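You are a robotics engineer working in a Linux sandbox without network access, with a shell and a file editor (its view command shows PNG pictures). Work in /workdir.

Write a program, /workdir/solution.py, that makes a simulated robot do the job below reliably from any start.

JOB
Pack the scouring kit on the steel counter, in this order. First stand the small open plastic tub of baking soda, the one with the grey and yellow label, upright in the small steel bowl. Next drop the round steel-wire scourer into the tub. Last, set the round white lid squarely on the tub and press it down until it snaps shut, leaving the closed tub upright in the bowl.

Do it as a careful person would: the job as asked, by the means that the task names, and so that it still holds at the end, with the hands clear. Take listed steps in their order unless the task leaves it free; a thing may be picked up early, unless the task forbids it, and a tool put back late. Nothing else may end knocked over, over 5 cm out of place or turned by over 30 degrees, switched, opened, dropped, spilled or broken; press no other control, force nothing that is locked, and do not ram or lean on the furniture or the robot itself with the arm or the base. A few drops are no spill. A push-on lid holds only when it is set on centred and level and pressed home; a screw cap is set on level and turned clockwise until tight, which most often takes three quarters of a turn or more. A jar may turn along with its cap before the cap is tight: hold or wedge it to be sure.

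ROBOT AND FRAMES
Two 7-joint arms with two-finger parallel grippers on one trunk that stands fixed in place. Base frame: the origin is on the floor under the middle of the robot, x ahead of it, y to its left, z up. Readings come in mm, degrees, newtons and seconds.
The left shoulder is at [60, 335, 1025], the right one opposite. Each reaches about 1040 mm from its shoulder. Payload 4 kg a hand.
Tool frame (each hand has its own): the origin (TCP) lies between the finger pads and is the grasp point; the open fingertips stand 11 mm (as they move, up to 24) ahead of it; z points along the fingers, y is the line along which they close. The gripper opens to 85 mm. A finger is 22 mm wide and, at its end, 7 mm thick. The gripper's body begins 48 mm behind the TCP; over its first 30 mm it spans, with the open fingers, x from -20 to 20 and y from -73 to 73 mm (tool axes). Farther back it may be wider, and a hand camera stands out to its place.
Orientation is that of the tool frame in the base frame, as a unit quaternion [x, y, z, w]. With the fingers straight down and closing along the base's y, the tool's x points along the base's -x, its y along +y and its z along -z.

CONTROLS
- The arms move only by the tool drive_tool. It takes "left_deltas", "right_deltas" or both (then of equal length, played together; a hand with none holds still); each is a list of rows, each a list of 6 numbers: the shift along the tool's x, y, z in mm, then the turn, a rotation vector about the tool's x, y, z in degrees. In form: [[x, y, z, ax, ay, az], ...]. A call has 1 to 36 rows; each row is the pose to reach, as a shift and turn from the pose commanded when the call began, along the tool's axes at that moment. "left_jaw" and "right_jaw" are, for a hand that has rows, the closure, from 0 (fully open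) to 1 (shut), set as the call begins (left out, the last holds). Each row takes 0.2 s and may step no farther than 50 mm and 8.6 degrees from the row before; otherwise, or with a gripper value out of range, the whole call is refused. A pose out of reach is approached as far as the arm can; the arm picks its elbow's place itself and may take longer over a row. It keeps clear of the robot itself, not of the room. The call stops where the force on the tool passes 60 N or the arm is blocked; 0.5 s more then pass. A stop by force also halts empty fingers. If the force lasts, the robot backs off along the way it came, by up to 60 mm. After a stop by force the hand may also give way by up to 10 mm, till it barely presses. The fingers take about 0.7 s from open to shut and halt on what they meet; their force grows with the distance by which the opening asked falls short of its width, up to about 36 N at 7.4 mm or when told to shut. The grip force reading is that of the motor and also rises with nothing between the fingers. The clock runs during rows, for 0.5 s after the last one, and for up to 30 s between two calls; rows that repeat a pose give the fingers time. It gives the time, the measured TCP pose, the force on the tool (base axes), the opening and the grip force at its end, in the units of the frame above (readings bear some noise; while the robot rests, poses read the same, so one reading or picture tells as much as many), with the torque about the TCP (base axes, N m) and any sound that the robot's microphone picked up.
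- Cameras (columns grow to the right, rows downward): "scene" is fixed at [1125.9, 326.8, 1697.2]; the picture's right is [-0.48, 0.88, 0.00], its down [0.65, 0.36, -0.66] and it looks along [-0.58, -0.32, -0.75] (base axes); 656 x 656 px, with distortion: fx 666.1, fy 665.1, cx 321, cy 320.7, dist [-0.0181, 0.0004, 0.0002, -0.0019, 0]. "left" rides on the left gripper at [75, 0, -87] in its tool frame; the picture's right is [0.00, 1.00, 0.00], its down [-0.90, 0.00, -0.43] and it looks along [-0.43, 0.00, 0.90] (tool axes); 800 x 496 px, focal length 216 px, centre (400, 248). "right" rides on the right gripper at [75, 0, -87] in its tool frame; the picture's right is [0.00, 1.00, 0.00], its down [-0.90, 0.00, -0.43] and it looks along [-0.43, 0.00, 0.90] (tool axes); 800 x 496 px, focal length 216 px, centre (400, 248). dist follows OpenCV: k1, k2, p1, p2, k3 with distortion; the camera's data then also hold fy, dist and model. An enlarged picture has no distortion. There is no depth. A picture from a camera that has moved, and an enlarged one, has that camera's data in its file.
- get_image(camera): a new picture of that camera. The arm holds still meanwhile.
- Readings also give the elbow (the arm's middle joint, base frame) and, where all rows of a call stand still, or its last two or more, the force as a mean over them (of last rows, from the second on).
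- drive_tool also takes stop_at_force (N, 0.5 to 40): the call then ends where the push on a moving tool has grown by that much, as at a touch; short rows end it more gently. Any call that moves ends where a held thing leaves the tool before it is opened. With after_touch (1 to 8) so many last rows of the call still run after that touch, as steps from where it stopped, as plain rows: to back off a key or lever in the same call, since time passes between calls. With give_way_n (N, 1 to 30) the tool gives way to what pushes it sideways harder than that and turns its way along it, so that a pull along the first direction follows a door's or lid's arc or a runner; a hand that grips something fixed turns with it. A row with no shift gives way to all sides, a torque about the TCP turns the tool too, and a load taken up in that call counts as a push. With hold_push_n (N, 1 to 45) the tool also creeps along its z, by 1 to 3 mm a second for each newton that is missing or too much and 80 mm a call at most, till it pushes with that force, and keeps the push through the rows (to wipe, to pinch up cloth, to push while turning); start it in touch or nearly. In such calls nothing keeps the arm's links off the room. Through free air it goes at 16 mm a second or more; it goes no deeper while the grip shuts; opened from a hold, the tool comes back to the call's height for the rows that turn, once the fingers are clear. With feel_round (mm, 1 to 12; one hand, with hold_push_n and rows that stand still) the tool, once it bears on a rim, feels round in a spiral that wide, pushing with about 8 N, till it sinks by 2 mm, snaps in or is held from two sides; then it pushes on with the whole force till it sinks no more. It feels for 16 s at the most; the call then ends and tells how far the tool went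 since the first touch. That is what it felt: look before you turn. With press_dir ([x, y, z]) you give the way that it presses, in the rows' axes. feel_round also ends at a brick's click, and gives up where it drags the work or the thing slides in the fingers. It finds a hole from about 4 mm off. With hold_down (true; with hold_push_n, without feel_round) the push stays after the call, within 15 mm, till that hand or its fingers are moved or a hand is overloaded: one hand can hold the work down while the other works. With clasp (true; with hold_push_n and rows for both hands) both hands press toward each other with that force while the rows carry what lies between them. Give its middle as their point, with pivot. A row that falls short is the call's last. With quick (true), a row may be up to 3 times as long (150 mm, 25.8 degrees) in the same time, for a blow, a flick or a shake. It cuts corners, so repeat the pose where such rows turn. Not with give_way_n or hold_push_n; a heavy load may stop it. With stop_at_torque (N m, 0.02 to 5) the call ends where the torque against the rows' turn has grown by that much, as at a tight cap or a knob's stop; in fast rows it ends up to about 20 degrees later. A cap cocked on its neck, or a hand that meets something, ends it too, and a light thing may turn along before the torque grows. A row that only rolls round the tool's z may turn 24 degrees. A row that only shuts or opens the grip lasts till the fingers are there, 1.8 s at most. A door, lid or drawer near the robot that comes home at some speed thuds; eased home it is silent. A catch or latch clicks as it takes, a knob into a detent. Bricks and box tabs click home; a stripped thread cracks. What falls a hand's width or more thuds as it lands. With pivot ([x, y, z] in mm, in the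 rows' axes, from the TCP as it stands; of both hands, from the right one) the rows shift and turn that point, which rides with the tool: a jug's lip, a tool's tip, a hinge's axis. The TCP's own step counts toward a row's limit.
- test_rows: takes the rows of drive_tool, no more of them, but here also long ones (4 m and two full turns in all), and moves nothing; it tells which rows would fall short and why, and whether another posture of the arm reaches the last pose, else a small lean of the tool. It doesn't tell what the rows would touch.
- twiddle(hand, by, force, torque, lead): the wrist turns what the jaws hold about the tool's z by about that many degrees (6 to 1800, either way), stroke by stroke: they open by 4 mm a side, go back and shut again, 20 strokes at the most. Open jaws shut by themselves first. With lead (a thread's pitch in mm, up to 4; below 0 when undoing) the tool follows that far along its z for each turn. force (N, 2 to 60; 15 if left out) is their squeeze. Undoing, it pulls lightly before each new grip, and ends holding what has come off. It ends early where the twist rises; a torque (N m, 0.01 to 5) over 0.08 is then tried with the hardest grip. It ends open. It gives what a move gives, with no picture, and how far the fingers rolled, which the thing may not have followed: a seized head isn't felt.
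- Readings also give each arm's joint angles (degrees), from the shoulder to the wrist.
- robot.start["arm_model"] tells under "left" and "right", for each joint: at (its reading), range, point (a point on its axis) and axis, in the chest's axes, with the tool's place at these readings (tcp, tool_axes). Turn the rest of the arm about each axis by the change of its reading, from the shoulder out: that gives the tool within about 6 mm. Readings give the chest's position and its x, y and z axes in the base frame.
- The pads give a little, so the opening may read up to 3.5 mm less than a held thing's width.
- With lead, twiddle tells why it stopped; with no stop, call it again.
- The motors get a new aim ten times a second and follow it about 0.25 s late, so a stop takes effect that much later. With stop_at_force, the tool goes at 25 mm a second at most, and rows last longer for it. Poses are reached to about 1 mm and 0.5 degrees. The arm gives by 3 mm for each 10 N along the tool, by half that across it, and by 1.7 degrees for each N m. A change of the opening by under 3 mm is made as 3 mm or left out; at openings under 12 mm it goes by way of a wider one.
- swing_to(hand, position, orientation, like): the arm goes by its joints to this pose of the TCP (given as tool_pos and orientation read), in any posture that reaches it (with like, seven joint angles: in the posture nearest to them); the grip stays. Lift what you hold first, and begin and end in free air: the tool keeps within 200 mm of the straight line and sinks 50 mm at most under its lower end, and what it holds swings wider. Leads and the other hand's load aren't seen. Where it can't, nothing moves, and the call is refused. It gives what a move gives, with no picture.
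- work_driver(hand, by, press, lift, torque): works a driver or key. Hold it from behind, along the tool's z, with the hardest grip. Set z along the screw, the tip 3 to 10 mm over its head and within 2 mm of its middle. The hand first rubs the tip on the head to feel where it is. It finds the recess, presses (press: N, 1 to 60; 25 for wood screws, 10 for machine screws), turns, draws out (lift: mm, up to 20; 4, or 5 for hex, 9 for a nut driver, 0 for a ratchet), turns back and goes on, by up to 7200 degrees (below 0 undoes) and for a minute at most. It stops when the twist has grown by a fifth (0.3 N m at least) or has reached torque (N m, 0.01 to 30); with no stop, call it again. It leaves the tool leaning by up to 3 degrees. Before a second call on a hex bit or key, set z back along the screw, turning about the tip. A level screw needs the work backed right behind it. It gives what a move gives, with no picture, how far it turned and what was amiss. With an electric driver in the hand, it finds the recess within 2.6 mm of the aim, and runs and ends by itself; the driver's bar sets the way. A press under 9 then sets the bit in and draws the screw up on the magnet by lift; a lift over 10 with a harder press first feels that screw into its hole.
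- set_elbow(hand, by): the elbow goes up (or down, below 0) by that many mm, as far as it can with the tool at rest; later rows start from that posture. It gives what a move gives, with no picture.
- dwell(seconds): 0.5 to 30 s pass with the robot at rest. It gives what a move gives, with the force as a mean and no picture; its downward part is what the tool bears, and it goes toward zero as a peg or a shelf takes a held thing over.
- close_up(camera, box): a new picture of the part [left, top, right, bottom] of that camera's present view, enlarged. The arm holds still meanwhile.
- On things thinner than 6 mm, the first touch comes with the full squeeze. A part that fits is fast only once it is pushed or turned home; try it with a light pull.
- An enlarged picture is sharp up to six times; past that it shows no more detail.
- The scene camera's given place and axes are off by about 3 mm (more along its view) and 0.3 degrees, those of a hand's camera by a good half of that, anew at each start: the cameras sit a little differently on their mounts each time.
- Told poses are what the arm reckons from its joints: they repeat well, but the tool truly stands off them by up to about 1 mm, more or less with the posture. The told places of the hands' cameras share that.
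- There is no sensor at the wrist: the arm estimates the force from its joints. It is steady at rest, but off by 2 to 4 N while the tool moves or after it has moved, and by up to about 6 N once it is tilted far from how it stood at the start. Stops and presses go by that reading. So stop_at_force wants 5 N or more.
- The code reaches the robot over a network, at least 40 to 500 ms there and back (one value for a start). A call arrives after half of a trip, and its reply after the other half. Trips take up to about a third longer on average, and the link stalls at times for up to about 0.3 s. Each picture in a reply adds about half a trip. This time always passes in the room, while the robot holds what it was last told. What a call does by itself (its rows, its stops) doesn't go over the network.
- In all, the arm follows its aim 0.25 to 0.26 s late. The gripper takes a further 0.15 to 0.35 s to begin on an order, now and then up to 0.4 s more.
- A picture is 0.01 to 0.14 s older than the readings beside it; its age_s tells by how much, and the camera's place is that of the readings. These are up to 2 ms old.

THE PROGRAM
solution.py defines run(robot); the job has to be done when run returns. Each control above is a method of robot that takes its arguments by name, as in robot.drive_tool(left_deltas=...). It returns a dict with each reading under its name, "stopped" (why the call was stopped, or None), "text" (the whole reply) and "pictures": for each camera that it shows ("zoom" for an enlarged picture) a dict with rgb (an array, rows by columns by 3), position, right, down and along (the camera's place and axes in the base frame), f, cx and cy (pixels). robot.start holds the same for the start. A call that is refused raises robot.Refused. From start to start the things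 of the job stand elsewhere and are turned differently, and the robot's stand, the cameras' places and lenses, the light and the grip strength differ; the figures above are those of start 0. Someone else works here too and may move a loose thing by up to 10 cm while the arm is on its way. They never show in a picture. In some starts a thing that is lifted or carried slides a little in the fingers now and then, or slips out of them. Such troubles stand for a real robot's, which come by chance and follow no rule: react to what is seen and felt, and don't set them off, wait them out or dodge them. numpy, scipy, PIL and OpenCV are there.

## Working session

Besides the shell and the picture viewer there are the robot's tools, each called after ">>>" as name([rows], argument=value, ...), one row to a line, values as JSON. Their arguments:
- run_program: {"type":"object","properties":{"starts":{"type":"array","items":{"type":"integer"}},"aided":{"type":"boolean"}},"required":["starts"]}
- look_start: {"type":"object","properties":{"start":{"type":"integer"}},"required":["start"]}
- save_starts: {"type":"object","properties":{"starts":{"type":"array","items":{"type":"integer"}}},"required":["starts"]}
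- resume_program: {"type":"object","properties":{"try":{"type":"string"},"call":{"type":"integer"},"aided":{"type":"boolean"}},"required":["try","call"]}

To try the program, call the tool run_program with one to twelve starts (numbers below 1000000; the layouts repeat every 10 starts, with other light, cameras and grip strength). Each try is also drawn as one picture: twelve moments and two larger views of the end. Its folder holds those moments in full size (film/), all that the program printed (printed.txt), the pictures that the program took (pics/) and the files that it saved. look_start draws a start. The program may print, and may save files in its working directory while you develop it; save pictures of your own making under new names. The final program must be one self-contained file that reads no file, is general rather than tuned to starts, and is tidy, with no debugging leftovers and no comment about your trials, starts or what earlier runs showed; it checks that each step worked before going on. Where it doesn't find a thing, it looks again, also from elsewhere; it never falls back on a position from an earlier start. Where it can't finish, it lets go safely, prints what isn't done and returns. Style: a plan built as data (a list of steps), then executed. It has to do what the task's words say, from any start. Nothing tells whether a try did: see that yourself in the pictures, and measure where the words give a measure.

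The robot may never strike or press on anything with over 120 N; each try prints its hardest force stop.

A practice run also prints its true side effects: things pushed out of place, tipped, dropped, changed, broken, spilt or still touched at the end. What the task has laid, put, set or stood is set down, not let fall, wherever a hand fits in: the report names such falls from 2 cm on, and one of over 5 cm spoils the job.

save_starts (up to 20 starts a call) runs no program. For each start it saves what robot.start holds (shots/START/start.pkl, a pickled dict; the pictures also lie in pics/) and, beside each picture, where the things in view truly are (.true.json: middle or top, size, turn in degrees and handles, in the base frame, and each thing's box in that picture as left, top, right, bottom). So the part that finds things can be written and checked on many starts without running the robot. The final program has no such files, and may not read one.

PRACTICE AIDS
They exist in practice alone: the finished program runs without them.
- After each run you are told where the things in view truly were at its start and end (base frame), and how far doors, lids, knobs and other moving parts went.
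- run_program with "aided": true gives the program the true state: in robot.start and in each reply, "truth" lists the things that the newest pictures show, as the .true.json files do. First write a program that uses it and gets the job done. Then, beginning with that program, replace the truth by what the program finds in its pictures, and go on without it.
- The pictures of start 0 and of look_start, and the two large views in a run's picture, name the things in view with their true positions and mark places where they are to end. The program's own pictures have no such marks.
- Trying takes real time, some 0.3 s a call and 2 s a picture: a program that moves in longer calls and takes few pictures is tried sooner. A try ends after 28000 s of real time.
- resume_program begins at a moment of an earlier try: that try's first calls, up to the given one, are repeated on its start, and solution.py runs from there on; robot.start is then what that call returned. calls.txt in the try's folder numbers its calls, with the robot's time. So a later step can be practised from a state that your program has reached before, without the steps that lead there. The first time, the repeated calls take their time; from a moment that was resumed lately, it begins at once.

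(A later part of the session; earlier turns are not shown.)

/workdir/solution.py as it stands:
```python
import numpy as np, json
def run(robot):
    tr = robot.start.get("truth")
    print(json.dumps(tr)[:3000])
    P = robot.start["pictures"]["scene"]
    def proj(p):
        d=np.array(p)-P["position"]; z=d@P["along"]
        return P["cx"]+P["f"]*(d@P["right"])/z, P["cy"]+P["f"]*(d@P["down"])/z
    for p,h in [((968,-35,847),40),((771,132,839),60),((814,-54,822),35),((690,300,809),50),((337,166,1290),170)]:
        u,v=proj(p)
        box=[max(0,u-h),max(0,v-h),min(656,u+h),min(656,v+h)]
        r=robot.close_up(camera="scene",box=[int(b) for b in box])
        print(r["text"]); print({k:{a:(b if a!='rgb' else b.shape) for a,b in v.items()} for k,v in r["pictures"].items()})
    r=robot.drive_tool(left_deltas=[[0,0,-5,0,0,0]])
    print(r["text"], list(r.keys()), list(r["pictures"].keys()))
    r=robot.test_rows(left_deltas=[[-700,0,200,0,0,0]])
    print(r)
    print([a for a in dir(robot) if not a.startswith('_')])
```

>>> run_program(starts=[16], aided=true)

```text
start 16: the program ran to its end; ended at 3 s after 7 calls; force stops 0; side effects: none; picture: runs/002_start16/film.png
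truly, at the start (base frame, mm): baking soda tub middle [968.0, -35.0, 847.0], turned -25.0 degrees; small steel bowl middle [771.0, 132.0, 839.0], turned -29.0 degrees; steel scourer middle [814.0, -54.0, 822.0], turned 29.0 degrees
truly, at the end (base frame, mm): baking soda tub middle [968.0, -35.0, 847.0], turned -25.0 degrees; small steel bowl middle [771.0, 132.0, 839.0], turned -29.0 degrees; steel scourer middle [814.0, -54.0, 822.0], turned 29.0 degrees
: array([ 0.5798, -0.6856, -0.4402]), 'f': 4400.1, 'cx': 1568.7, 'cy': -1231.1, 'age_s': 0.06, 'rgb': (656, 656, 3)}}
1.91 times; it has an f, cx and cy of its own
{'zoom': {'position': array([ 122.7,  614.9, 1427.9]), 'right': array([-0.7635, -0.6458,  0.    ]), 'down': array([-0.2843,  0.3361, -0.8979]), 'along': array([ 0.5798, -0.6856, -0.4402]), 'f': 1294.1, 'cx': 3.8, 'cy': 563.0, 'age_s': 0.094, 'rgb': (656, 656, 3)}}
t: 2.3
left_tool_pos: [336.8, 167.0, 1211.0]
left_orientation: [0.0, 1.0, -0.001, 0.001]
left_contact_force: [-0.5, 0.2, -0.5]
left_wrist_torque: [0.12, -0.03, 0.01]
left_grip_width: 85.3
left_grip_force: 0.0
left_joint angles: [19.8, 2.5, -11.1, 73.8, 0.5, 103.7, 149.2]
left_elbow: [78.1, 329.0, 1445.0]
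right_tool_pos: [360.5, -107.0, 1143.9]
right_orientation: [0.0, 1.0, 0.0, 0.0]
right_contact_force: [0.0, -0.1, 0.0]
right_wrist_torque: [0.01, 0.0, 0.0]
right_grip_width: 85.3
right_grip_force: 0.1
right_joint angles: [29.1, 8.5, -8.8, 79.4, 1.3, 92.2, 142.2]
right_elbow: [116.0, -304.9, 1441.1]
left joints allow a turn about the tool's z of: [20.0, -320.0]
chest position: [-0.1, -0.0, 1024.9]
chest axes: [[1.0, 0.0, 0.0], [0.0, 1.0, 0.0], [0.0, 0.0, 1.0]] ['stopped', 'text', 't', 'left_tool_pos', 'left_orientation', 'left_contact_force', 'left_wrist_torque', 'left_grip_width', 'left_grip_force', 'left_joint angles', 'left_elbow', 'right_tool_pos', 'right_orientation', 'right_contact_force', 'right_wrist_torque', 'right_grip_width', 'right_grip_force', 'right_joint angles', 'right_elbow', "left joints allow a turn about the tool's z of", 'chest position', 'chest axes', 'truth', 'pictures'] []
{'stopped': None, 'text': 'left hand would fall short: row 1 (row 1: joint 6 at its end (1 is at the shoulder); short by 402.0 mm and 0.0 degrees; no clear posture reaches the last pose from here)', 'left hand would fall short': 'row 1 (row 1: joint 6 at its end (1 is at the shoulder); short by 402.0 mm and 0.0 degrees; no clear posture reaches the last pose from here)', 'truth': [{'name': 'baking soda tub', 'centre': [968.0, -35.0, 847.0], 'size': [86.0, 86.0, 85.0], 'yaw': -25.0, 'tilt': 0, 'foot_top_z': [804.0, 890.0]}, {'name': 'small steel bowl', 'centre': [771.0, 132.0, 839.0], 'size': [143.0, 141.0, 69.0], 'yaw': -29.0, 'tilt': 0, 'foot_top_z': [804.0, 873.0]}, {'name': 'steel scourer', 'centre': [814.0, -54.0, 822.0], 'size': [74.0, 74.0, 35.0], 'yaw': 29.0, 'tilt': 0, 'foot_top_z': [804.0, 839.0]}], 'pictures': {}}
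['Refused', 'start']
```

```bash
cd /workdir; ls -R runs | head -60; cat runs/002_start16/calls.txt; head -c 1500 runs/002_start16/printed.txt; python3 -c "
import glob,numpy as np
from PIL import Image
fs=sorted(glob.glob('runs/002_start16/pics/*zoom*.png'));print(fs)
ims=[np.array(Image.open(f).convert('RGB').resize((600,600))) for f in fs]
ims+=[ims[0]*0]*(6-len(ims))
Image.fromarray(np.vstack([np.hstack(ims[:3]),np.hstack(ims[3:])])).save('v.png')
"
```

```text
runs:
002_start16

runs/002_start16:
calls.txt
film
film.png
pics
printed.txt
solution.py

runs/002_start16/film:
00_0s.png
01_0s.png
02_0s.png
03_0s.png
04_0s.png
05_0s.png
06_3s.png
07_3s.png
08_3s.png
09_3s.png
10_3s.png
11_3s.png

runs/002_start16/pics:
000_left.json
000_left.png
000_right.json
000_right.png
000_scene.json
000_scene.png
001_zoom.json
001_zoom.png
002_zoom.json
002_zoom.png
003_zoom.json
003_zoom.png
004_zoom.json
004_zoom.png
005_zoom.json
005_zoom.png
1 0.1 s close_up
2 0.4 s close_up
3 0.7 s close_up
4 1.0 s close_up
5 1.3 s close_up
6 2.3 s drive_tool
7 2.5 s test_rows
[{"name": "baking soda tub", "centre": [968.0, -35.0, 847.0], "size": [86.0, 86.0, 85.0], "yaw": -25.0, "tilt": 0, "foot_top_z": [804.0, 890.0]}, {"name": "small steel bowl", "centre": [771.0, 132.0, 839.0], "size": [143.0, 141.0, 69.0], "yaw": -29.0, "tilt": 0, "foot_top_z": [804.0, 873.0]}, {"name": "steel scourer", "centre": [814.0, -54.0, 822.0], "size": [74.0, 74.0, 35.0], "yaw": 29.0, "tilt": 0, "foot_top_z": [804.0, 839.0]}]
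8.19 times; it has an f, cx and cy of its own
{'zoom': {'position': array([ 122.7,  614.9, 1427.9]), 'right': array([-0.7635, -0.6458,  0.    ]), 'down': array([-0.2843,  0.3361, -0.8979]), 'along': array([ 0.5798, -0.6856, -0.4402]), 'f': 5555.3, 'cx': 1384.3, 'cy': 38.3, 'age_s': 0.065, 'rgb': (656, 656, 3)}}
5.44 times; it has an f, cx and cy of its own
{'zoom': {'position': array([ 122.7,  614.9, 1427.9]), 'right': array([-0.7635, -0.6458,  0.    ]), 'down': array([-0.2843,  0.3361, -0.8979]), 'along': array([ 0.5798, -0.6856, -0.4402]), 'f': 3693.2, 'cx': 1030.4, 'cy': -366.8, 'age_s': 0.089, 'rgb': (656, 656, 3)}}
9.35 times; it has an f, cx and cy of its own
{'zoom': {'position': array([ 122.7,  614.9, 1427.9]), 'right': array([-0.7635, -0.6458,  0.    ]), 'down': array([-0.2843,  0.3361, -0.8979]), 'along': array([ 0.5798, -0.6856, -0.4402]), 'f': 6345.1, 'cx': 870.2, 'cy': -359.0, 'age_s': 0.103, 'rgb': (656, 656, 3)}}
6.49 times; it has an f, cx and cy of its own
{'zoom': {'position': array([ 122.7,  614.9, 1427.9]), 'right': array([-0.76['runs/002_start16/pics/001_zoom.png', 'runs/002_start16/pics/002_zoom.png', 'runs/002_start16/pics/003_zoom.png', 'runs/002_start16/pics/004_zoom.png', 'runs/002_start16/pics/005_zoom.png']
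```

View /workdir/v.png

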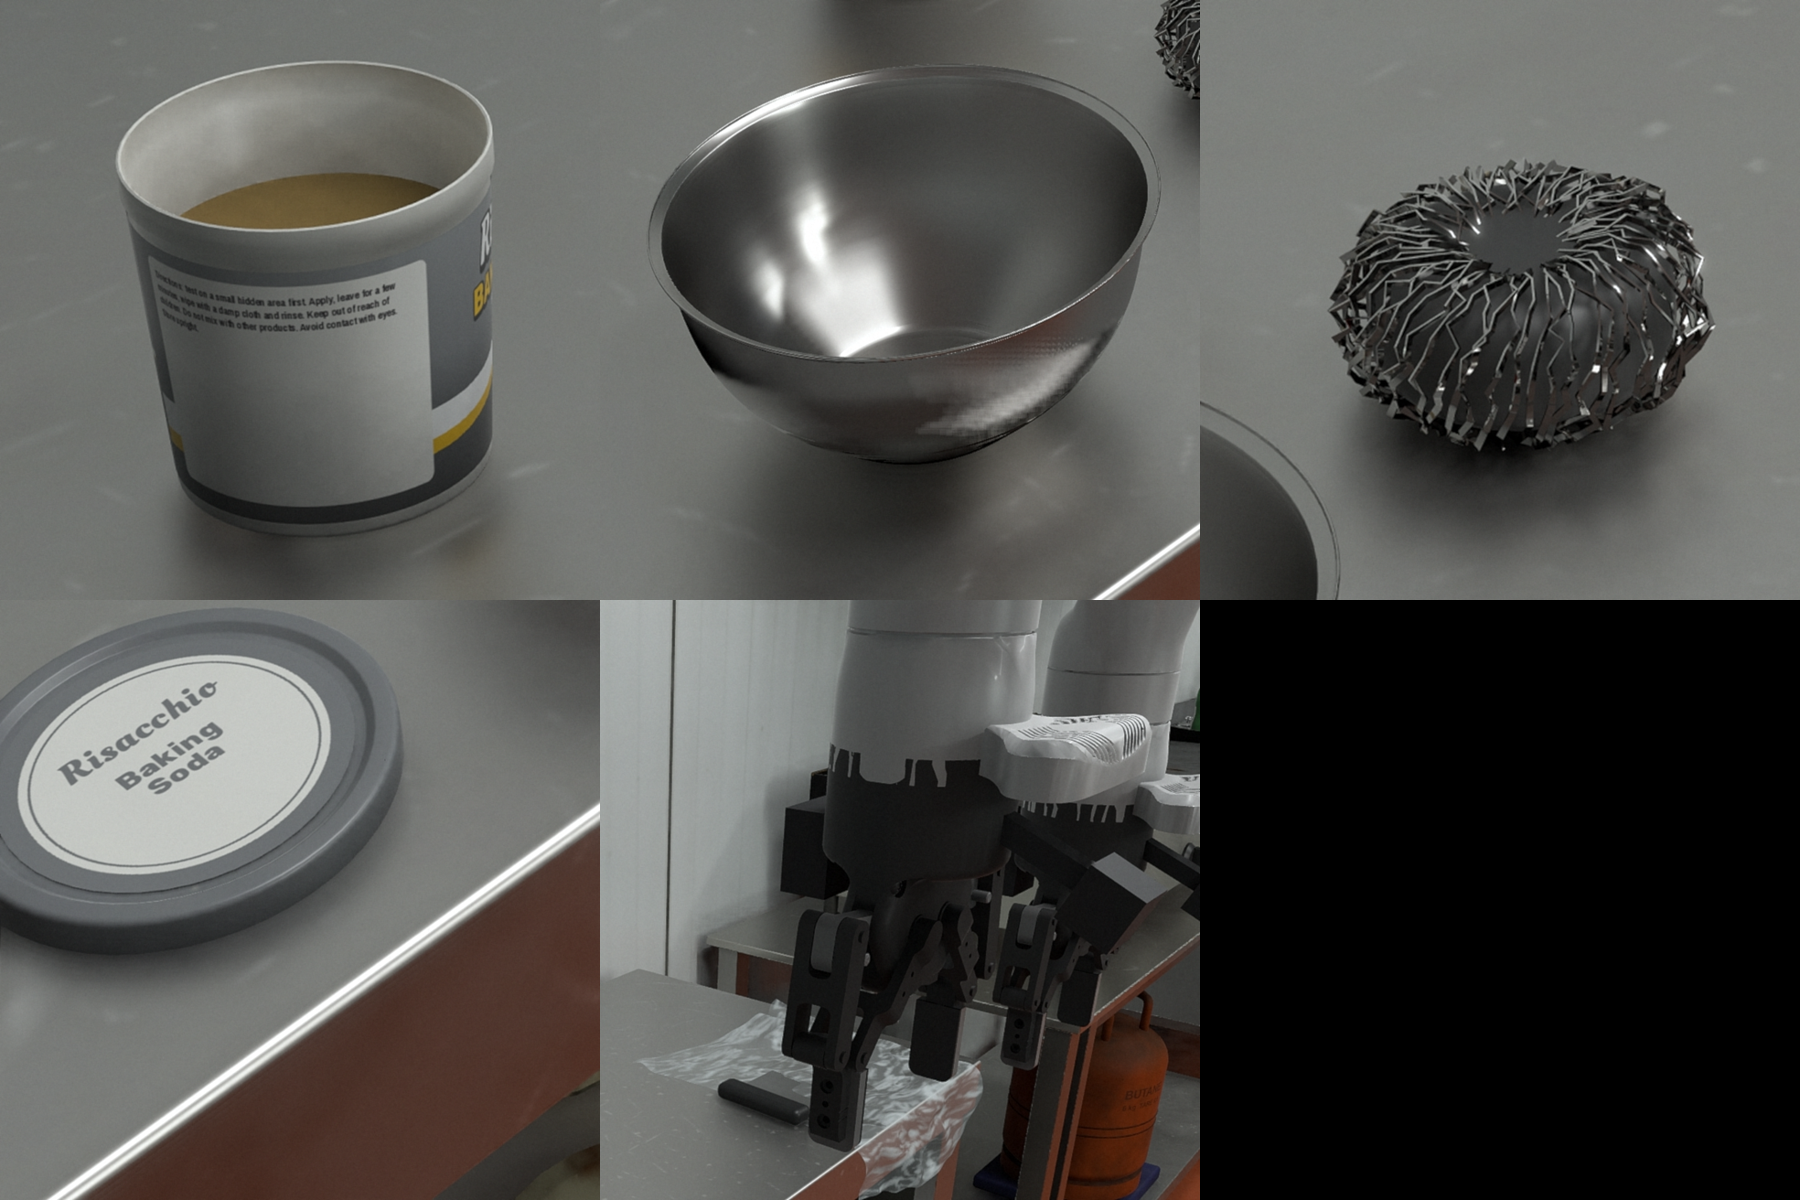

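```bash
cd /workdir; mkdir -p dev; cat > dev/plib.py <<'EOF'
import numpy as np, json, time
from scipy.spatial.transform import Rotation as Rot
np.set_printoptions(precision=1, suppress=True, linewidth=150)
UP=np.array([0,0,1.])
SH={'left':np.array([60,335,1025.]),'right':np.array([60,-335,1025.])}
def att(az,tilt):
    a,t=np.radians([az,tilt])
    z=np.array([np.sin(t)*np.cos(a),np.sin(t)*np.sin(a),-np.cos(t)])
    x=np.array([np.cos(t)*np.cos(a),np.cos(t)*np.sin(a),np.sin(t)])
    return np.column_stack([x,np.cross(z,x),z])
def azim(side,p):
    d=np.array(p[:2])-SH[side][:2]; return np.degrees(np.arctan2(d[1],d[0]))
class Rig:
    def __init__(s,robot): s.r=robot; s.last=robot.start; s.truth={}; s.note(robot.start)
    def note(s,r):
        if 'left_tool_pos' in r: s.last=r
        for t in r.get('truth') or []: s.truth[t['name']]=t
        return r
    def pos(s,h): return np.array(s.last[h+'_tool_pos'],float)
    def rot(s,h): return Rot.from_quat(s.last[h+'_orientation']).as_matrix()
    def st(s,h,tag=''):
        l=s.last
        extra={k:v for k,v in l.items() if not any(k.startswith(x) for x in('left_','right_','chest','text','truth','pictures','t','left joints','right joints','arm_model')) and v}
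        print(tag,l['t'],l[h+'_tool_pos'],'F',l[h+'_contact_force'],'T',l[h+'_wrist_torque'],'w',l[h+'_grip_width'],'gf',l[h+'_grip_force'],extra)
    def move(s,h,p,R=None,v=30,w=6,jaw=None,hold=0,**kw):
        p=np.array(p,float)
        while True:
            p0,R0=s.pos(h),s.rot(h)
            d=R0.T@(p-p0); rv=np.zeros(3) if R is None else Rot.from_matrix(R0.T@R).as_rotvec(degrees=True)
            n=max(1,int(np.ceil(max(np.linalg.norm(d)/v,np.linalg.norm(rv)/w))))
            rows=[list(np.r_[d,rv]*(i+1)/n) for i in range(min(n,36-hold))]
            rows+=[rows[-1]]*hold
            a={h+'_deltas':[[float(x) for x in r] for r in rows]}
            if jaw is not None: a[h+'_jaw']=float(jaw)
            r=s.note(s.r.drive_tool(**a,**kw))
            if n<=36-hold or r['stopped']: return r
    def by(s,h,d,**kw): return s.move(h,s.pos(h)+np.array(d,float),**kw)
    def jaw(s,h,j,n=1):
        return s.note(s.r.drive_tool(**{h+'_deltas':[[0]*6]*n,h+'_jaw':float(j)}))
    def swing(s,h,p,R,**kw):
        return s.note(s.r.swing_to(hand=h,position=[float(x) for x in p],orientation=[float(x) for x in Rot.from_matrix(R).as_quat()],**kw))
    def pic(s,c): return s.note(s.r.get_image(camera=c))['pictures'][c]
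    def zoom(s,c,p,size):
        if c=='scene':
            P=s.r.start['pictures']['scene']; pos,ax,f,cx,cy,W,H=P['position'],np.array([P['right'],P['down'],P['along']]),P['f'],P['cx'],P['cy'],656,656
        else:
            R=s.rot(c); pos=s.pos(c)+R@[75,0,-87]; ax=np.array([R@[0,1,0],R@[-.903,0,-.43],R@[-.43,0,.903]]); f,cx,cy,W,H=215.7,400,248,800,496
        q=ax@(np.array(p)-pos); u,v=cx+f*q[0]/q[2],cy+f*q[1]/q[2]; hh=f*size/2/q[2]; hw=hh*W/H
        u=np.clip(u,hw,W-hw);v=np.clip(v,hh,H-hh)
        box=[max(0,u-hw),max(0,v-hh),min(W,u+hw),min(H,v+hh)]
        return s.note(s.r.close_up(camera=c,box=[int(b) for b in box]))['pictures']['zoom']
EOF
cat > dev/p1.py <<'EOF'
def run(robot):
    g=Rig(robot); h='left'
    L=np.array(g.truth['lid']['centre'])
    R=att(0,0)
    g.swing(h,[L[0],L[1],950],R); g.st(h,'swing'); print(g.last['left_joint angles'])
    g.jaw(h,1); g.st(h,'shut')
    for name,off in [('counter',(0,-90)),('centre',(0,0)),('r20',(0,-20)),('r28',(0,-28)),('r34',(0,-34)),('rim',(0,-46))]:
        g.move(h,[L[0]+off[0],L[1]+off[1],846],R)
        g.move(h,[L[0]+off[0],L[1]+off[1],822],R,v=1,stop_at_force=5); g.st(h,name)
        g.note(robot.dwell(seconds=0.5)); g.st(h,'  dw')
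        if name=='centre': g.zoom('scene',L,130)
        g.by(h,[0,0,15])
    g.jaw(h,0)
    g.move(h,[L[0]-30,L[1],880],att(0,45)); g.pic(h); g.zoom(h,L,130)
    g.move(h,[L[0]-150,L[1],900],att(0,60)); g.pic(h); g.zoom(h,L,100)
    print(g.truth['lid'])
EOF
cat dev/plib.py dev/p1.py > solution.py
cat > dev/mont.py <<'EOF'
import sys,glob,numpy as np
from PIL import Image, ImageDraw
def mont(fs,out='v.png',cols=3,w=600):
    ims=[]
    for f in fs:
        im=Image.open(f).convert('RGB') if isinstance(f,str) else Image.fromarray(f)
        im=im.resize((w,int(im.height*w/im.width)),Image.LANCZOS)
        if isinstance(f,str): ImageDraw.Draw(im).text((3,3),f[-28:],fill=(255,255,0))
        ims.append(im)
    rows=[ims[i:i+cols] for i in range(0,len(ims),cols)]
    H=sum(max(i.height for i in r) for r in rows)
    M=Image.new('RGB',(cols*w,H)); y=0
    for r in rows:
        for k,i in enumerate(r): M.paste(i,(k*w,y))
        y+=max(i.height for i in r)
    M.save(out)
if __name__=='__main__':
    mont(sys.argv[3:],cols=int(sys.argv[1]),w=int(sys.argv[2]))
EOF
```

```text
(no output)
```

>>> run_program(starts=[0], aided=true)

```text
start 0: the program ran to its end; ended at 58 s after 34 calls; force stops 0; side effects: none; picture: runs/003_start0/film.png
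truly, at the start (base frame, mm): baking soda tub middle [787.0, -154.0, 847.0], turned -60.0 degrees; small steel bowl middle [851.0, 103.0, 839.0], turned -41.0 degrees; steel scourer middle [667.0, -2.0, 822.0], turned 145.0 degrees; lid middle [675.0, 300.0, 809.0], turned -90.0 degrees
truly, at the end (base frame, mm): baking soda tub middle [787.0, -154.0, 847.0], turned -60.0 degrees; small steel bowl middle [851.0, 103.0, 839.0], turned -41.0 degrees; steel scourer middle [667.0, -2.0, 822.0], turned 145.0 degrees; lid middle [676.0, 300.0, 809.0], turned -90.0 degrees
long as the tool got", 'stopped in row 13 (left hand)': "the force on the tool changed by as much as was asked; the commanded pose now lies on the row's line, as far along as the tool got"}
  dw 23.8 [675.3, 300.1, 838.1] F [-0.4, 0.2, 0.7] T [-0.1, 0.0, -0.06] w 0.0 gf 26.0 {}
r20 29.1 [675.0, 279.9, 837.9] F [-0.6, 1.7, 1.3] T [-0.28, -0.06, -0.08] w 0.0 gf 26.0 {'stopped': "stopped in row 13 (left hand): the force on the tool changed by as much as was asked; the commanded pose now lies on the row's line, as far along as the tool got", 'stopped in row 13 (left hand)': "the force on the tool changed by as much as was asked; the commanded pose now lies on the row's line, as far along as the tool got"}
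  dw 30.2 [675.1, 279.9, 838.0] F [-0.3, 1.8, 0.8] T [-0.28, -0.05, -0.08] w 0.0 gf 25.9 {}
r28 35.4 [675.7, 271.9, 837.9] F [0.2, -0.9, 0.0] T [0.16, 0.14, 0.07] w 0.0 gf 28.6 {'stopped': "stopped in row 14 (left hand): the force on the tool changed by as much as was asked; the commanded pose now lies on the row's line, as far along as the tool got", 'stopped in row 14 (left hand)': "the force on the tool changed by as much as was asked; the commanded pose now lies on the row's line, as far along as the tool got"}
  dw 36.5 [675.8, 272.0, 837.9] F [0.4, -0.5, 0.0] T [0.14, 0.14, 0.07] w 0.0 gf 25.6 {}
r34 41.5 [675.3, 265.9, 837.8] F [-0.1, -0.1, 2.0] T [0.09, 0.19, -0.05] w 0.0 gf 27.3 {'stopped': "stopped in row 14 (left hand): the force on the tool changed by as much as was asked; the commanded pose now lies on the row's line, as far along as the tool got", 'stopped in row 14 (left hand)': "the force on the tool changed by as much as was asked; the commanded pose now lies on the row's line, as far along as the tool got"}
  dw 42.7 [675.4, 265.9, 837.7] F [0.5, -0.2, 0.5] T [0.12, 0.23, -0.04] w 0.0 gf 25.8 {}
rim 48.5 [675.1, 254.0, 837.9] F [-0.1, -0.3, -0.7] T [0.02, -0.02, -0.08] w 0.0 gf 28.5 {'stopped': "stopped in row 14 (left hand): the force on the tool changed by as much as was asked; the commanded pose now lies on the row's line, as far along as the tool got", 'stopped in row 14 (left hand)': "the force on the tool changed by as much as was asked; the commanded pose now lies on the row's line, as far along as the tool got"}
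  dw 49.6 [675.1, 254.0, 837.8] F [-0.2, -0.5, -0.4] T [0.04, -0.03, -0.08] w 0.0 gf 25.9 {}
{'name': 'lid', 'centre': [676.0, 300.0, 809.0], 'size': [94.0, 94.0, 10.0], 'yaw': -90.0, 'tilt': 0, 'foot_top_z': [804.0, 814.0]}
```

```bash
cd /workdir; cut -c1-120 runs/003_start0/printed.txt | head -8; python3 dev/mont.py 2 800 $(ls runs/003_start0/pics/*.png | tail -5)
```

```text
swing 8.0 [675.0, 299.9, 949.4] F [0.4, -0.4, 0.2] T [0.17, 0.09, -0.07] w 85.1 gf 0.0 {}
[13.1, 47.8, 26.2, 53.9, -19.6, 82.0, 8.1]
shut 9.6 [675.0, 299.7, 949.7] F [0.5, -0.4, 0.2] T [0.17, 0.1, -0.07] w 0.0 gf 28.4 {}
counter 16.2 [675.1, 211.2, 828.5] F [-0.3, 0.1, 0.8] T [-0.07, -0.03, -0.01] w 0.0 gf 28.0 {'stopped': "stopped in row 
  dw 17.3 [675.6, 210.5, 828.6] F [0.1, 1.2, -0.3] T [-0.14, 0.06, -0.05] w 0.0 gf 28.3 {}
centre 22.7 [675.2, 300.1, 838.0] F [-0.6, 0.1, 1.0] T [-0.1, -0.01, -0.06] w 0.0 gf 26.0 {'stopped': "stopped in row 13
  dw 23.8 [675.3, 300.1, 838.1] F [-0.4, 0.2, 0.7] T [-0.1, 0.0, -0.06] w 0.0 gf 26.0 {}
r20 29.1 [675.0, 279.9, 837.9] F [-0.6, 1.7, 1.3] T [-0.28, -0.06, -0.08] w 0.0 gf 26.0 {'stopped': "stopped in row 13 (
```

View /workdir/v.png

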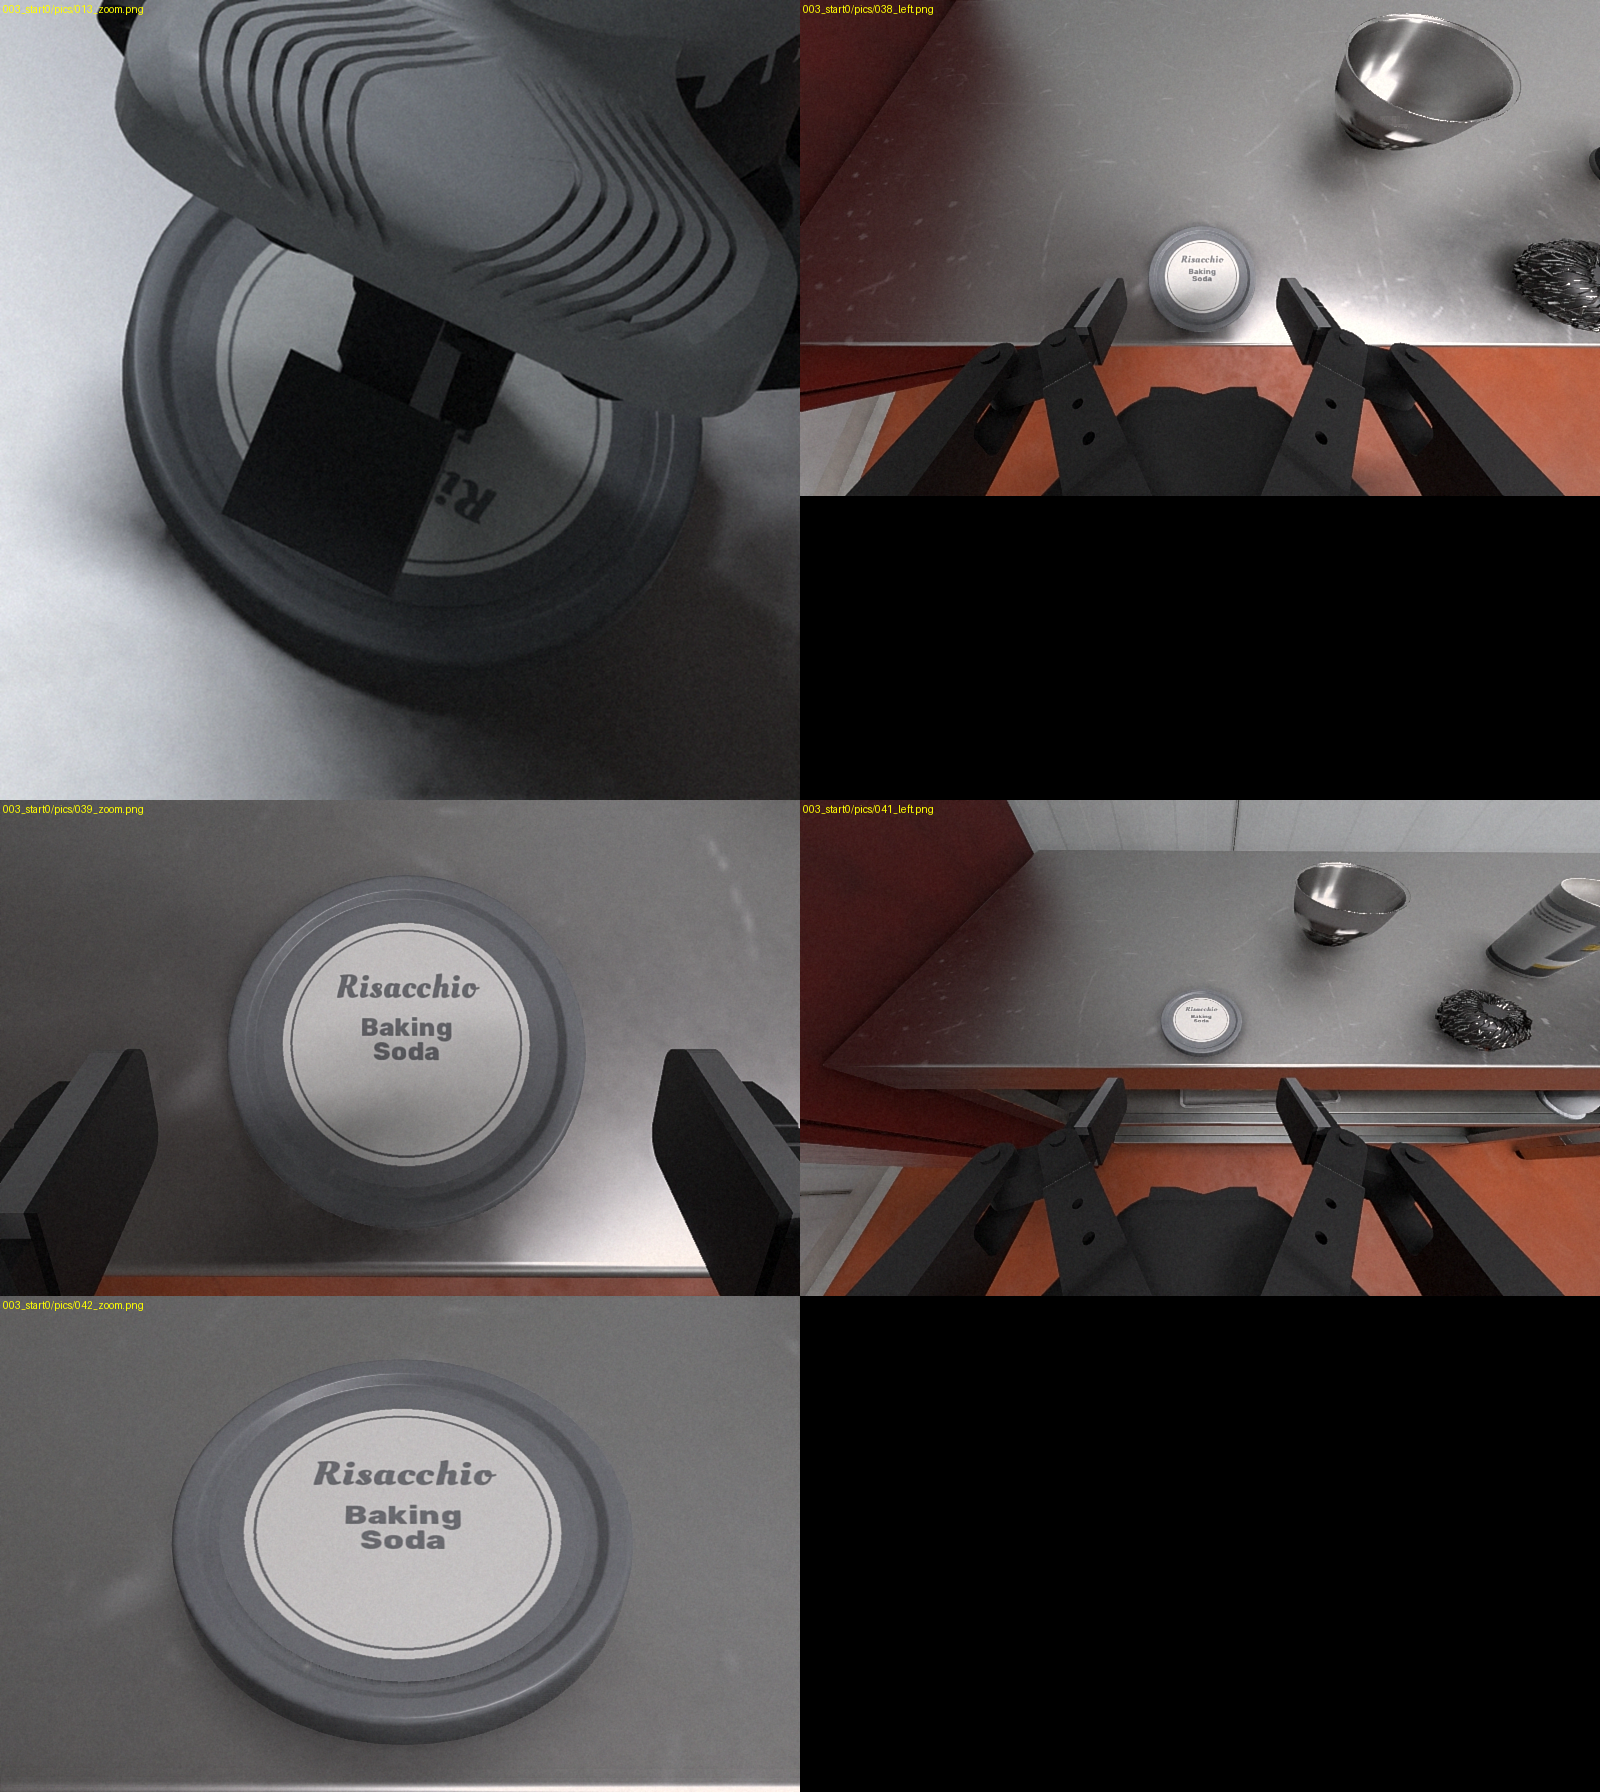

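```bash
cd /workdir; python3 - <<'EOF'
s=open('dev/plib.py').read()
s=s.replace("""        extra={k:v for k,v in l.items() if not any(k.startswith(x) for x in('left_','right_','chest','text','truth','pictures','t','left joints','right joints','arm_model')) and v}""","""        extra={k:str(v)[:60] for k,v in l.items() if not any(k.startswith(x) for x in('left_','right_','chest','text','truth','pictures','t','left joints','right joints','arm_model','stopped in')) and v}""")
open('dev/plib.py','w').write(s)
EOF
cat > dev/p2.py <<'EOF'
def run(robot):
    g=Rig(robot); h='left'
    def lid():
        g.pic(h); t=g.truth['lid']; print('   lid',t['centre'],t['tilt'],t['foot_top_z']); return np.array(t['centre'])
    L=np.array(g.truth['lid']['centre'])
    g.swing(h,[L[0]-40,L[1],900],att(0,0))
    for tilt in [0,15,30,45,60]:
        print('TILT',tilt)
        R=att(0,tilt); t=np.radians(tilt)
        g.move(h,[L[0]-40,L[1],880],R,jaw=0); L=lid()
        low=11*np.sin(t)+11*np.cos(t)
        fw=-11*np.cos(t)+11*np.sin(t)+min(22*np.cos(t),8.5/max(np.tan(t),1e-3))
        z=804+low+1.5
        g.move(h,[L[0]-20-fw-6,L[1],z+15],R)
        g.move(h,[L[0]-20-fw-6,L[1],z],R,v=5)
        g.move(h,[L[0]-20-fw+2,L[1],z],R,v=2); g.st(h,'at'); lid()
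        g.jaw(h,1); g.st(h,'grip'); lid()
        g.by(h,[0,0,12],v=4); g.st(h,'lift'); lid()
        g.note(robot.dwell(seconds=10)); g.st(h,'dwell'); lid(); g.zoom('scene',L,130)
        g.by(h,[0,0,-11.5],v=4); g.jaw(h,0); g.by(h,[-8,0,0]); g.by(h,[0,0,40]); L=lid()
EOF
cat dev/plib.py dev/p2.py > solution.py
```

```text
(no output)
```

>>> run_program(starts=[0], aided=true)

```text
start 0: the program ran to its end; ended at 135 s after 91 calls; force stops 0; side effects: none; picture: runs/004_start0/film.png
truly, at the start (base frame, mm): baking soda tub middle [787.0, -154.0, 847.0], turned -60.0 degrees; small steel bowl middle [851.0, 103.0, 839.0], turned -41.0 degrees; steel scourer middle [667.0, -2.0, 822.0], turned 145.0 degrees; lid middle [675.0, 300.0, 809.0], turned -90.0 degrees
truly, at the end (base frame, mm): baking soda tub middle [787.0, -154.0, 847.0], turned -60.0 degrees; small steel bowl middle [851.0, 103.0, 839.0], turned -41.0 degrees; steel scourer middle [667.0, -2.0, 822.0], turned 145.0 degrees; lid middle [742.0, 296.0, 809.0], turned -79.0 degrees; baked arepa middle [763.0, 265.0, 466.0]; baked arepa middle [763.0, 150.0, 466.0]; arepa tray middle [820.0, 150.0, 462.0], turned -88.0 degrees
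F [-1.9, 0.4, 1.0] T [0.05, -0.11, 0.04] w 85.1 gf 0.1 {}
   lid [708.0, 299.0, 809.0] 0 [804.0, 814.0]
grip 40.4 [677.0, 298.7, 819.0] F [-1.3, 0.3, 0.3] T [0.14, 0.01, 0.02] w 84.8 gf 35.7 {}
   lid [708.0, 298.0, 809.0] 0 [804.0, 814.0]
lift 42.0 [677.0, 298.7, 831.1] F [0.4, 0.0, -1.3] T [0.13, 0.07, -0.09] w 84.8 gf 35.8 {}
   lid [708.0, 298.0, 821.0] 0 [816.0, 826.0]
dwell 52.9 [676.9, 298.8, 830.9] F [0.4, 0.0, -1.6] T [0.13, 0.05, -0.1] w 84.8 gf 35.4 {}
   lid [708.0, 298.0, 821.0] 0 [816.0, 826.0]
   lid [709.0, 298.0, 809.0] 0 [804.0, 814.0]
TILT 30
   lid [709.0, 298.0, 809.0] 0 [804.0, 814.0]
at 63.4 [680.9, 297.5, 820.3] F [0.6, 0.7, -1.0] T [0.22, 0.17, 0.0] w 85.1 gf 0.1 {}
   lid [709.0, 298.0, 809.0] 0 [804.0, 814.0]
grip 66.9 [681.6, 297.5, 838.6] F [-10.5, 0.4, 25.1] T [0.3, 0.02, 0.12] w 12.5 gf 12.7 {}
   lid [734.0, 297.0, 809.0] 0 [804.0, 814.0]
lift 68.2 [681.5, 295.9, 838.2] F [-2.3, -1.1, 6.2] T [0.2, -0.1, 0.03] w 1.7 gf 2.6 {}
   lid [734.0, 297.0, 809.0] 0 [804.0, 814.0]
dwell 79.1 [681.6, 296.0, 838.1] F [-2.0, -0.9, 6.4] T [0.19, -0.1, 0.03] w 1.7 gf 2.0 {}
   lid [734.0, 297.0, 809.0] 0 [804.0, 814.0]
   lid [736.0, 296.0, 809.0] 0 [804.0, 814.0]
TILT 45
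   lid [736.0, 296.0, 809.0] 0 [804.0, 814.0]
at 90.7 [709.7, 295.8, 821.5] F [-0.2, 0.5, -1.9] T [0.3, -0.01, -0.03] w 85.1 gf 0.1 {}
   lid [736.0, 296.0, 809.0] 0 [804.0, 814.0]
grip 92.7 [709.8, 295.9, 823.8] F [0.8, 0.9, 1.0] T [0.12, -0.27, -0.05] w 79.5 gf 35.3 {}
   lid [741.0, 296.0, 809.0] 0 [804.0, 815.0]
lift 94.0 [709.2, 296.3, 833.6] F [0.2, 0.5, -1.3] T [0.31, 0.11, -0.03] w 79.5 gf 35.3 {}
   lid [741.0, 296.0, 819.0] 1 [813.0, 825.0]
dwell 104.9 [709.3, 296.4, 833.5] F [-0.1, 0.6, -1.3] T [0.29, 0.09, -0.05] w 79.5 gf 34.8 {}
   lid [741.0, 296.0, 819.0] 1 [813.0, 825.0]
   lid [742.0, 296.0, 809.0] 0 [804.0, 814.0]
TILT 60
   lid [742.0, 296.0, 809.0] 0 [804.0, 814.0]
at 115.2 [715.7, 295.2, 821.0] F [0.3, 0.3, -0.3] T [0.46, 0.05, 0.04] w 85.1 gf 0.0 {}
   lid [742.0, 296.0, 809.0] 0 [804.0, 814.0]
grip 117.1 [715.5, 295.2, 821.1] F [0.2, 0.5, -0.5] T [0.48, -0.03, 0.01] w 84.2 gf 36.7 {}
   lid [742.0, 295.0, 809.0] 0 [804.0, 814.0]
lift 118.7 [715.4, 295.3, 833.7] F [-0.5, -1.1, -2.1] T [0.53, -0.15, 0.32] w 84.2 gf 35.6 {}
   lid [742.0, 295.0, 821.0] 0 [817.0, 826.0]
dwell 129.6 [715.3, 295.4, 833.4] F [-0.3, -1.0, -1.9] T [0.52, -0.11, 0.3] w 84.2 gf 35.7 {}
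   lid [742.0, 295.0, 821.0] 0 [816.0, 826.0]
   lid [742.0, 296.0, 809.0] 0 [804.0, 814.0]
```

```bash
cd /workdir; head -32 runs/004_start0/printed.txt | cut -c1-170
```

```text
TILT 0
   lid [675.0, 300.0, 809.0] 0 [804.0, 814.0]
at 12.7 [645.7, 299.8, 817.3] F [-0.4, 0.5, 0.7] T [-0.11, -0.01, -0.02] w 85.1 gf 0.0 {}
   lid [676.0, 300.0, 809.0] 0 [804.0, 814.0]
grip 15.2 [649.4, 301.3, 828.5] F [0.3, 1.8, 14.5] T [-0.05, 0.28, 0.04] w 0.0 gf 29.4 {}
   lid [708.0, 299.0, 809.0] 0 [804.0, 814.0]
lift 16.8 [646.3, 299.8, 828.5] F [0.7, 1.8, -0.6] T [-0.18, 0.07, -0.03] w 0.0 gf 29.5 {'stopped': 'stopped in row 4 (left hand): the held thing left the tool; '}
   lid [708.0, 299.0, 809.0] 0 [804.0, 814.0]
dwell 27.8 [646.5, 300.0, 828.5] F [0.6, 1.7, -0.6] T [-0.18, 0.07, -0.03] w 0.0 gf 28.8 {}
   lid [708.0, 299.0, 809.0] 0 [804.0, 814.0]
   lid [708.0, 299.0, 809.0] 0 [804.0, 814.0]
TILT 15
   lid [708.0, 299.0, 809.0] 0 [804.0, 814.0]
at 38.9 [677.0, 298.9, 818.7] F [-1.9, 0.4, 1.0] T [0.05, -0.11, 0.04] w 85.1 gf 0.1 {}
   lid [708.0, 299.0, 809.0] 0 [804.0, 814.0]
grip 40.4 [677.0, 298.7, 819.0] F [-1.3, 0.3, 0.3] T [0.14, 0.01, 0.02] w 84.8 gf 35.7 {}
   lid [708.0, 298.0, 809.0] 0 [804.0, 814.0]
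lift 42.0 [677.0, 298.7, 831.1] F [0.4, 0.0, -1.3] T [0.13, 0.07, -0.09] w 84.8 gf 35.8 {}
   lid [708.0, 298.0, 821.0] 0 [816.0, 826.0]
dwell 52.9 [676.9, 298.8, 830.9] F [0.4, 0.0, -1.6] T [0.13, 0.05, -0.1] w 84.8 gf 35.4 {}
   lid [708.0, 298.0, 821.0] 0 [816.0, 826.0]
   lid [709.0, 298.0, 809.0] 0 [804.0, 814.0]
TILT 30
   lid [709.0, 298.0, 809.0] 0 [804.0, 814.0]
at 63.4 [680.9, 297.5, 820.3] F [0.6, 0.7, -1.0] T [0.22, 0.17, 0.0] w 85.1 gf 0.1 {}
   lid [709.0, 298.0, 809.0] 0 [804.0, 814.0]
grip 66.9 [681.6, 297.5, 838.6] F [-10.5, 0.4, 25.1] T [0.3, 0.02, 0.12] w 12.5 gf 12.7 {}
   lid [734.0, 297.0, 809.0] 0 [804.0, 814.0]
lift 68.2 [681.5, 295.9, 838.2] F [-2.3, -1.1, 6.2] T [0.2, -0.1, 0.03] w 1.7 gf 2.6 {}
   lid [734.0, 297.0, 809.0] 0 [804.0, 814.0]
dwell 79.1 [681.6, 296.0, 838.1] F [-2.0, -0.9, 6.4] T [0.19, -0.1, 0.03] w 1.7 gf 2.0 {}
   lid [734.0, 297.0, 809.0] 0 [804.0, 814.0]
```

```bash
cd /workdir; cat > dev/p3.py <<'EOF'
def run(robot):
    g=Rig(robot); h='left'
    def lid():
        t=g.truth['lid']; return np.array(t['centre'])
    def desc():
        t=g.truth['lid']; return f"[w {g.last[h+'_grip_width']} f {g.last[h+'_grip_force']} off {np.linalg.norm((lid()-g.pos(h))[:2]):.1f} dz {t['centre'][2]-g.pos(h)[2]:.0f} tilt {t['tilt']}]"
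    L=lid(); X0=L.copy()
    g.swing(h,[L[0]-40,L[1],900],att(0,0)); g.pic(h)
    for tilt,clear in [(0,1.5),(0,4),(8,1.5),(12,1.5),(15,1.5),(15,3),(20,1.5),(25,1.5),(30,1.5),(40,1.5),(45,1.5),(50,1.5),(55,1.5),(55,3.5),(60,1.5)]:
        R=att(0,tilt); t=np.radians(tilt); L=lid()
        low=11*np.sin(t)+11*np.cos(t)
        fw=-11*np.cos(t)+11*np.sin(t)+min(22*np.cos(t),(10-clear)/max(np.tan(t),1e-3))
        z=804+low+clear
        g.move(h,[L[0]-20-fw-6,L[1],z+15],R,jaw=0)
        g.move(h,[L[0]-20-fw-6,L[1],z],R,v=5)
        g.move(h,[L[0]-20-fw+6,L[1],z],R,v=2); s=f'{tilt} {clear} fw {fw:.1f} z {g.pos(h)[2]-low-804:.1f} pushed {lid()[0]-L[0]} '+desc()
        g.jaw(h,1-77/85,3); s+=desc()
        p=g.pos(h)
        g.by(h,[0,0,12],v=4); s+=desc()
        if lid()[2]>815:
            g.move(h,X0+(p-lid())*[1,1,0]+[0,0,p[2]-809+30],v=20); g.note(robot.dwell(seconds=10)); s+=desc()
            g.by(h,[0,0,-29.5],v=6)
        print(s)
        g.jaw(h,0); g.by(h,[-8,0,10])
EOF
cat dev/plib.py dev/p3.py > solution.py
```

```text
(no output)
```

>>> run_program(starts=[0], aided=true)

```text
start 0: the program ran to its end; ended at 269 s after 134 calls; force stops 0; side effects: none; picture: runs/005_start0/film.png
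truly, at the start (base frame, mm): baking soda tub middle [787.0, -154.0, 847.0], turned -60.0 degrees; small steel bowl middle [851.0, 103.0, 839.0], turned -41.0 degrees; steel scourer middle [667.0, -2.0, 822.0], turned 145.0 degrees; lid middle [675.0, 300.0, 809.0], turned -90.0 degrees
truly, at the end (base frame, mm): baking soda tub middle [787.0, -154.0, 847.0], turned -60.0 degrees; small steel bowl middle [851.0, 103.0, 839.0], turned -41.0 degrees; steel scourer middle [667.0, -2.0, 822.0], turned 145.0 degrees; lid middle [675.0, 301.0, 809.0], turned -79.0 degrees; baked arepa middle [763.0, 265.0, 466.0]; baked arepa middle [763.0, 150.0, 466.0]; arepa tray middle [820.0, 150.0, 462.0], turned -88.0 degrees
 1.5 fw 11.0 z 1.5 pushed 6.0 [w 85.1 f 0.0 off 31.3 dz -8 tilt 0][w 77.5 f 0.1 off 39.5 dz -9 tilt 0][w 77.2 f 0.0 off 40.4 dz -19 tilt 0]
0 4 fw 11.0 z 4.4 pushed 5.0 [w 85.1 f 0.1 off 29.6 dz -10 tilt 0][w 84.8 f 33.3 off 30.5 dz -11 tilt 0][w 74.2 f 0.0 off 30.8 dz -22 tilt 0]
8 1.5 fw 12.4 z 1.1 pushed 4.0 [w 85.1 f 0.1 off 30.4 dz -8 tilt 0][w 85.1 f 33.2 off 30.5 dz -9 tilt 0][w 85.1 f 33.3 off 30.2 dz -8 tilt 0][w 84.8 f 33.1 off 30.4 dz -9 tilt 0]
12 1.5 fw 13.0 z 1.6 pushed 4.0 [w 85.1 f 0.1 off 31.0 dz -10 tilt 0][w 85.1 f 31.7 off 31.0 dz -10 tilt 0][w 85.1 f 31.5 off 30.7 dz -10 tilt 0][w 85.1 f 31.6 off 31.1 dz -10 tilt 0]
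15 1.5 fw 13.5 z 1.7 pushed 4.0 [w 85.1 f 0.1 off 31.4 dz -10 tilt 0][w 85.1 f 31.8 off 31.3 dz -11 tilt 0][w 85.1 f 31.7 off 30.7 dz -10 tilt 0][w 85.1 f 31.5 off 30.8 dz -10 tilt 0]
15 3 fw 13.5 z 3.9 pushed 1.0 [w 85.5 f 0.2 off 27.9 dz -12 tilt 0][w 75.9 f 6.9 off 29.5 dz -18 tilt 0][w 74.2 f 0.1 off 29.6 dz -25 tilt 0]
20 1.5 fw 14.1 z 1.8 pushed 2.0 [w 85.5 f 0.2 off 29.6 dz -11 tilt 0][w 85.1 f 29.8 off 31.4 dz -11 tilt 0][w 85.1 f 29.8 off 31.5 dz -10 tilt 0][w 78.5 f 0.0 off 39.3 dz -41 tilt 0]
25 1.5 fw 12.9 z 2.2 pushed 0.0 [w 85.1 f 0.1 off 27.1 dz -12 tilt 0][w 75.9 f 7.5 off 32.9 dz -16 tilt 0][w 77.5 f 0.8 off 35.0 dz -24 tilt 0]
30 1.5 fw 10.7 z 1.6 pushed 0.0 [w 85.5 f 0.1 off 25.2 dz -12 tilt 0][w 77.2 f 9.7 off 32.6 dz -16 tilt 0][w 76.9 f 0.2 off 33.3 dz -23 tilt 0]
40 1.5 fw 8.8 z 2.4 pushed 1.0 [w 85.1 f 0.1 off 23.3 dz -13 tilt 0][w 77.2 f 0.2 off 37.6 dz -13 tilt 0][w 77.2 f 0.1 off 37.9 dz -24 tilt 0]
45 1.5 fw 8.5 z 1.5 pushed 1.0 [w 85.1 f 0.0 off 24.2 dz -12 tilt 0][w 82.5 f 16.7 off 27.4 dz -14 tilt 0][w 82.5 f 17.4 off 27.1 dz -14 tilt 0][w 81.8 f 21.4 off 27.9 dz -14 tilt 0]
50 1.5 fw 8.5 z 1.5 pushed 1.0 [w 85.1 f 0.2 off 23.5 dz -12 tilt 0][w 84.8 f 33.8 off 24.6 dz -12 tilt 0][w 82.5 f 21.7 off 27.5 dz -14 tilt 1][w 81.8 f 21.4 off 26.9 dz -14 tilt 1]
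55 1.5 fw 8.7 z 1.5 pushed 2.0 [w 85.1 f 0.0 off 24.1 dz -12 tilt 0][w 85.1 f 32.6 off 24.2 dz -12 tilt 0][w 85.1 f 32.6 off 24.5 dz -12 tilt 0][w 85.1 f 32.4 off 24.4 dz -12 tilt 0]
55 3.5 fw 7.3 z 3.9 pushed 2.0 [w 85.1 f 0.0 off 23.4 dz -14 tilt 0][w 84.8 f 28.1 off 23.3 dz -14 tilt 0][w 84.8 f 28.4 off 23.3 dz -14 tilt 0][w 84.8 f 28.1 off 23.6 dz -14 tilt 0]
60 1.5 fw 8.9 z 1.9 pushed 1.0 [w 85.1 f 0.0 off 24.1 dz -12 tilt 0][w 85.1 f 34.0 off 25.1 dz -12 tilt 0][w 84.8 f 34.3 off 25.2 dz -12 tilt 0][w 84.8 f 33.9 off 24.5 dz -12 tilt 0]
```

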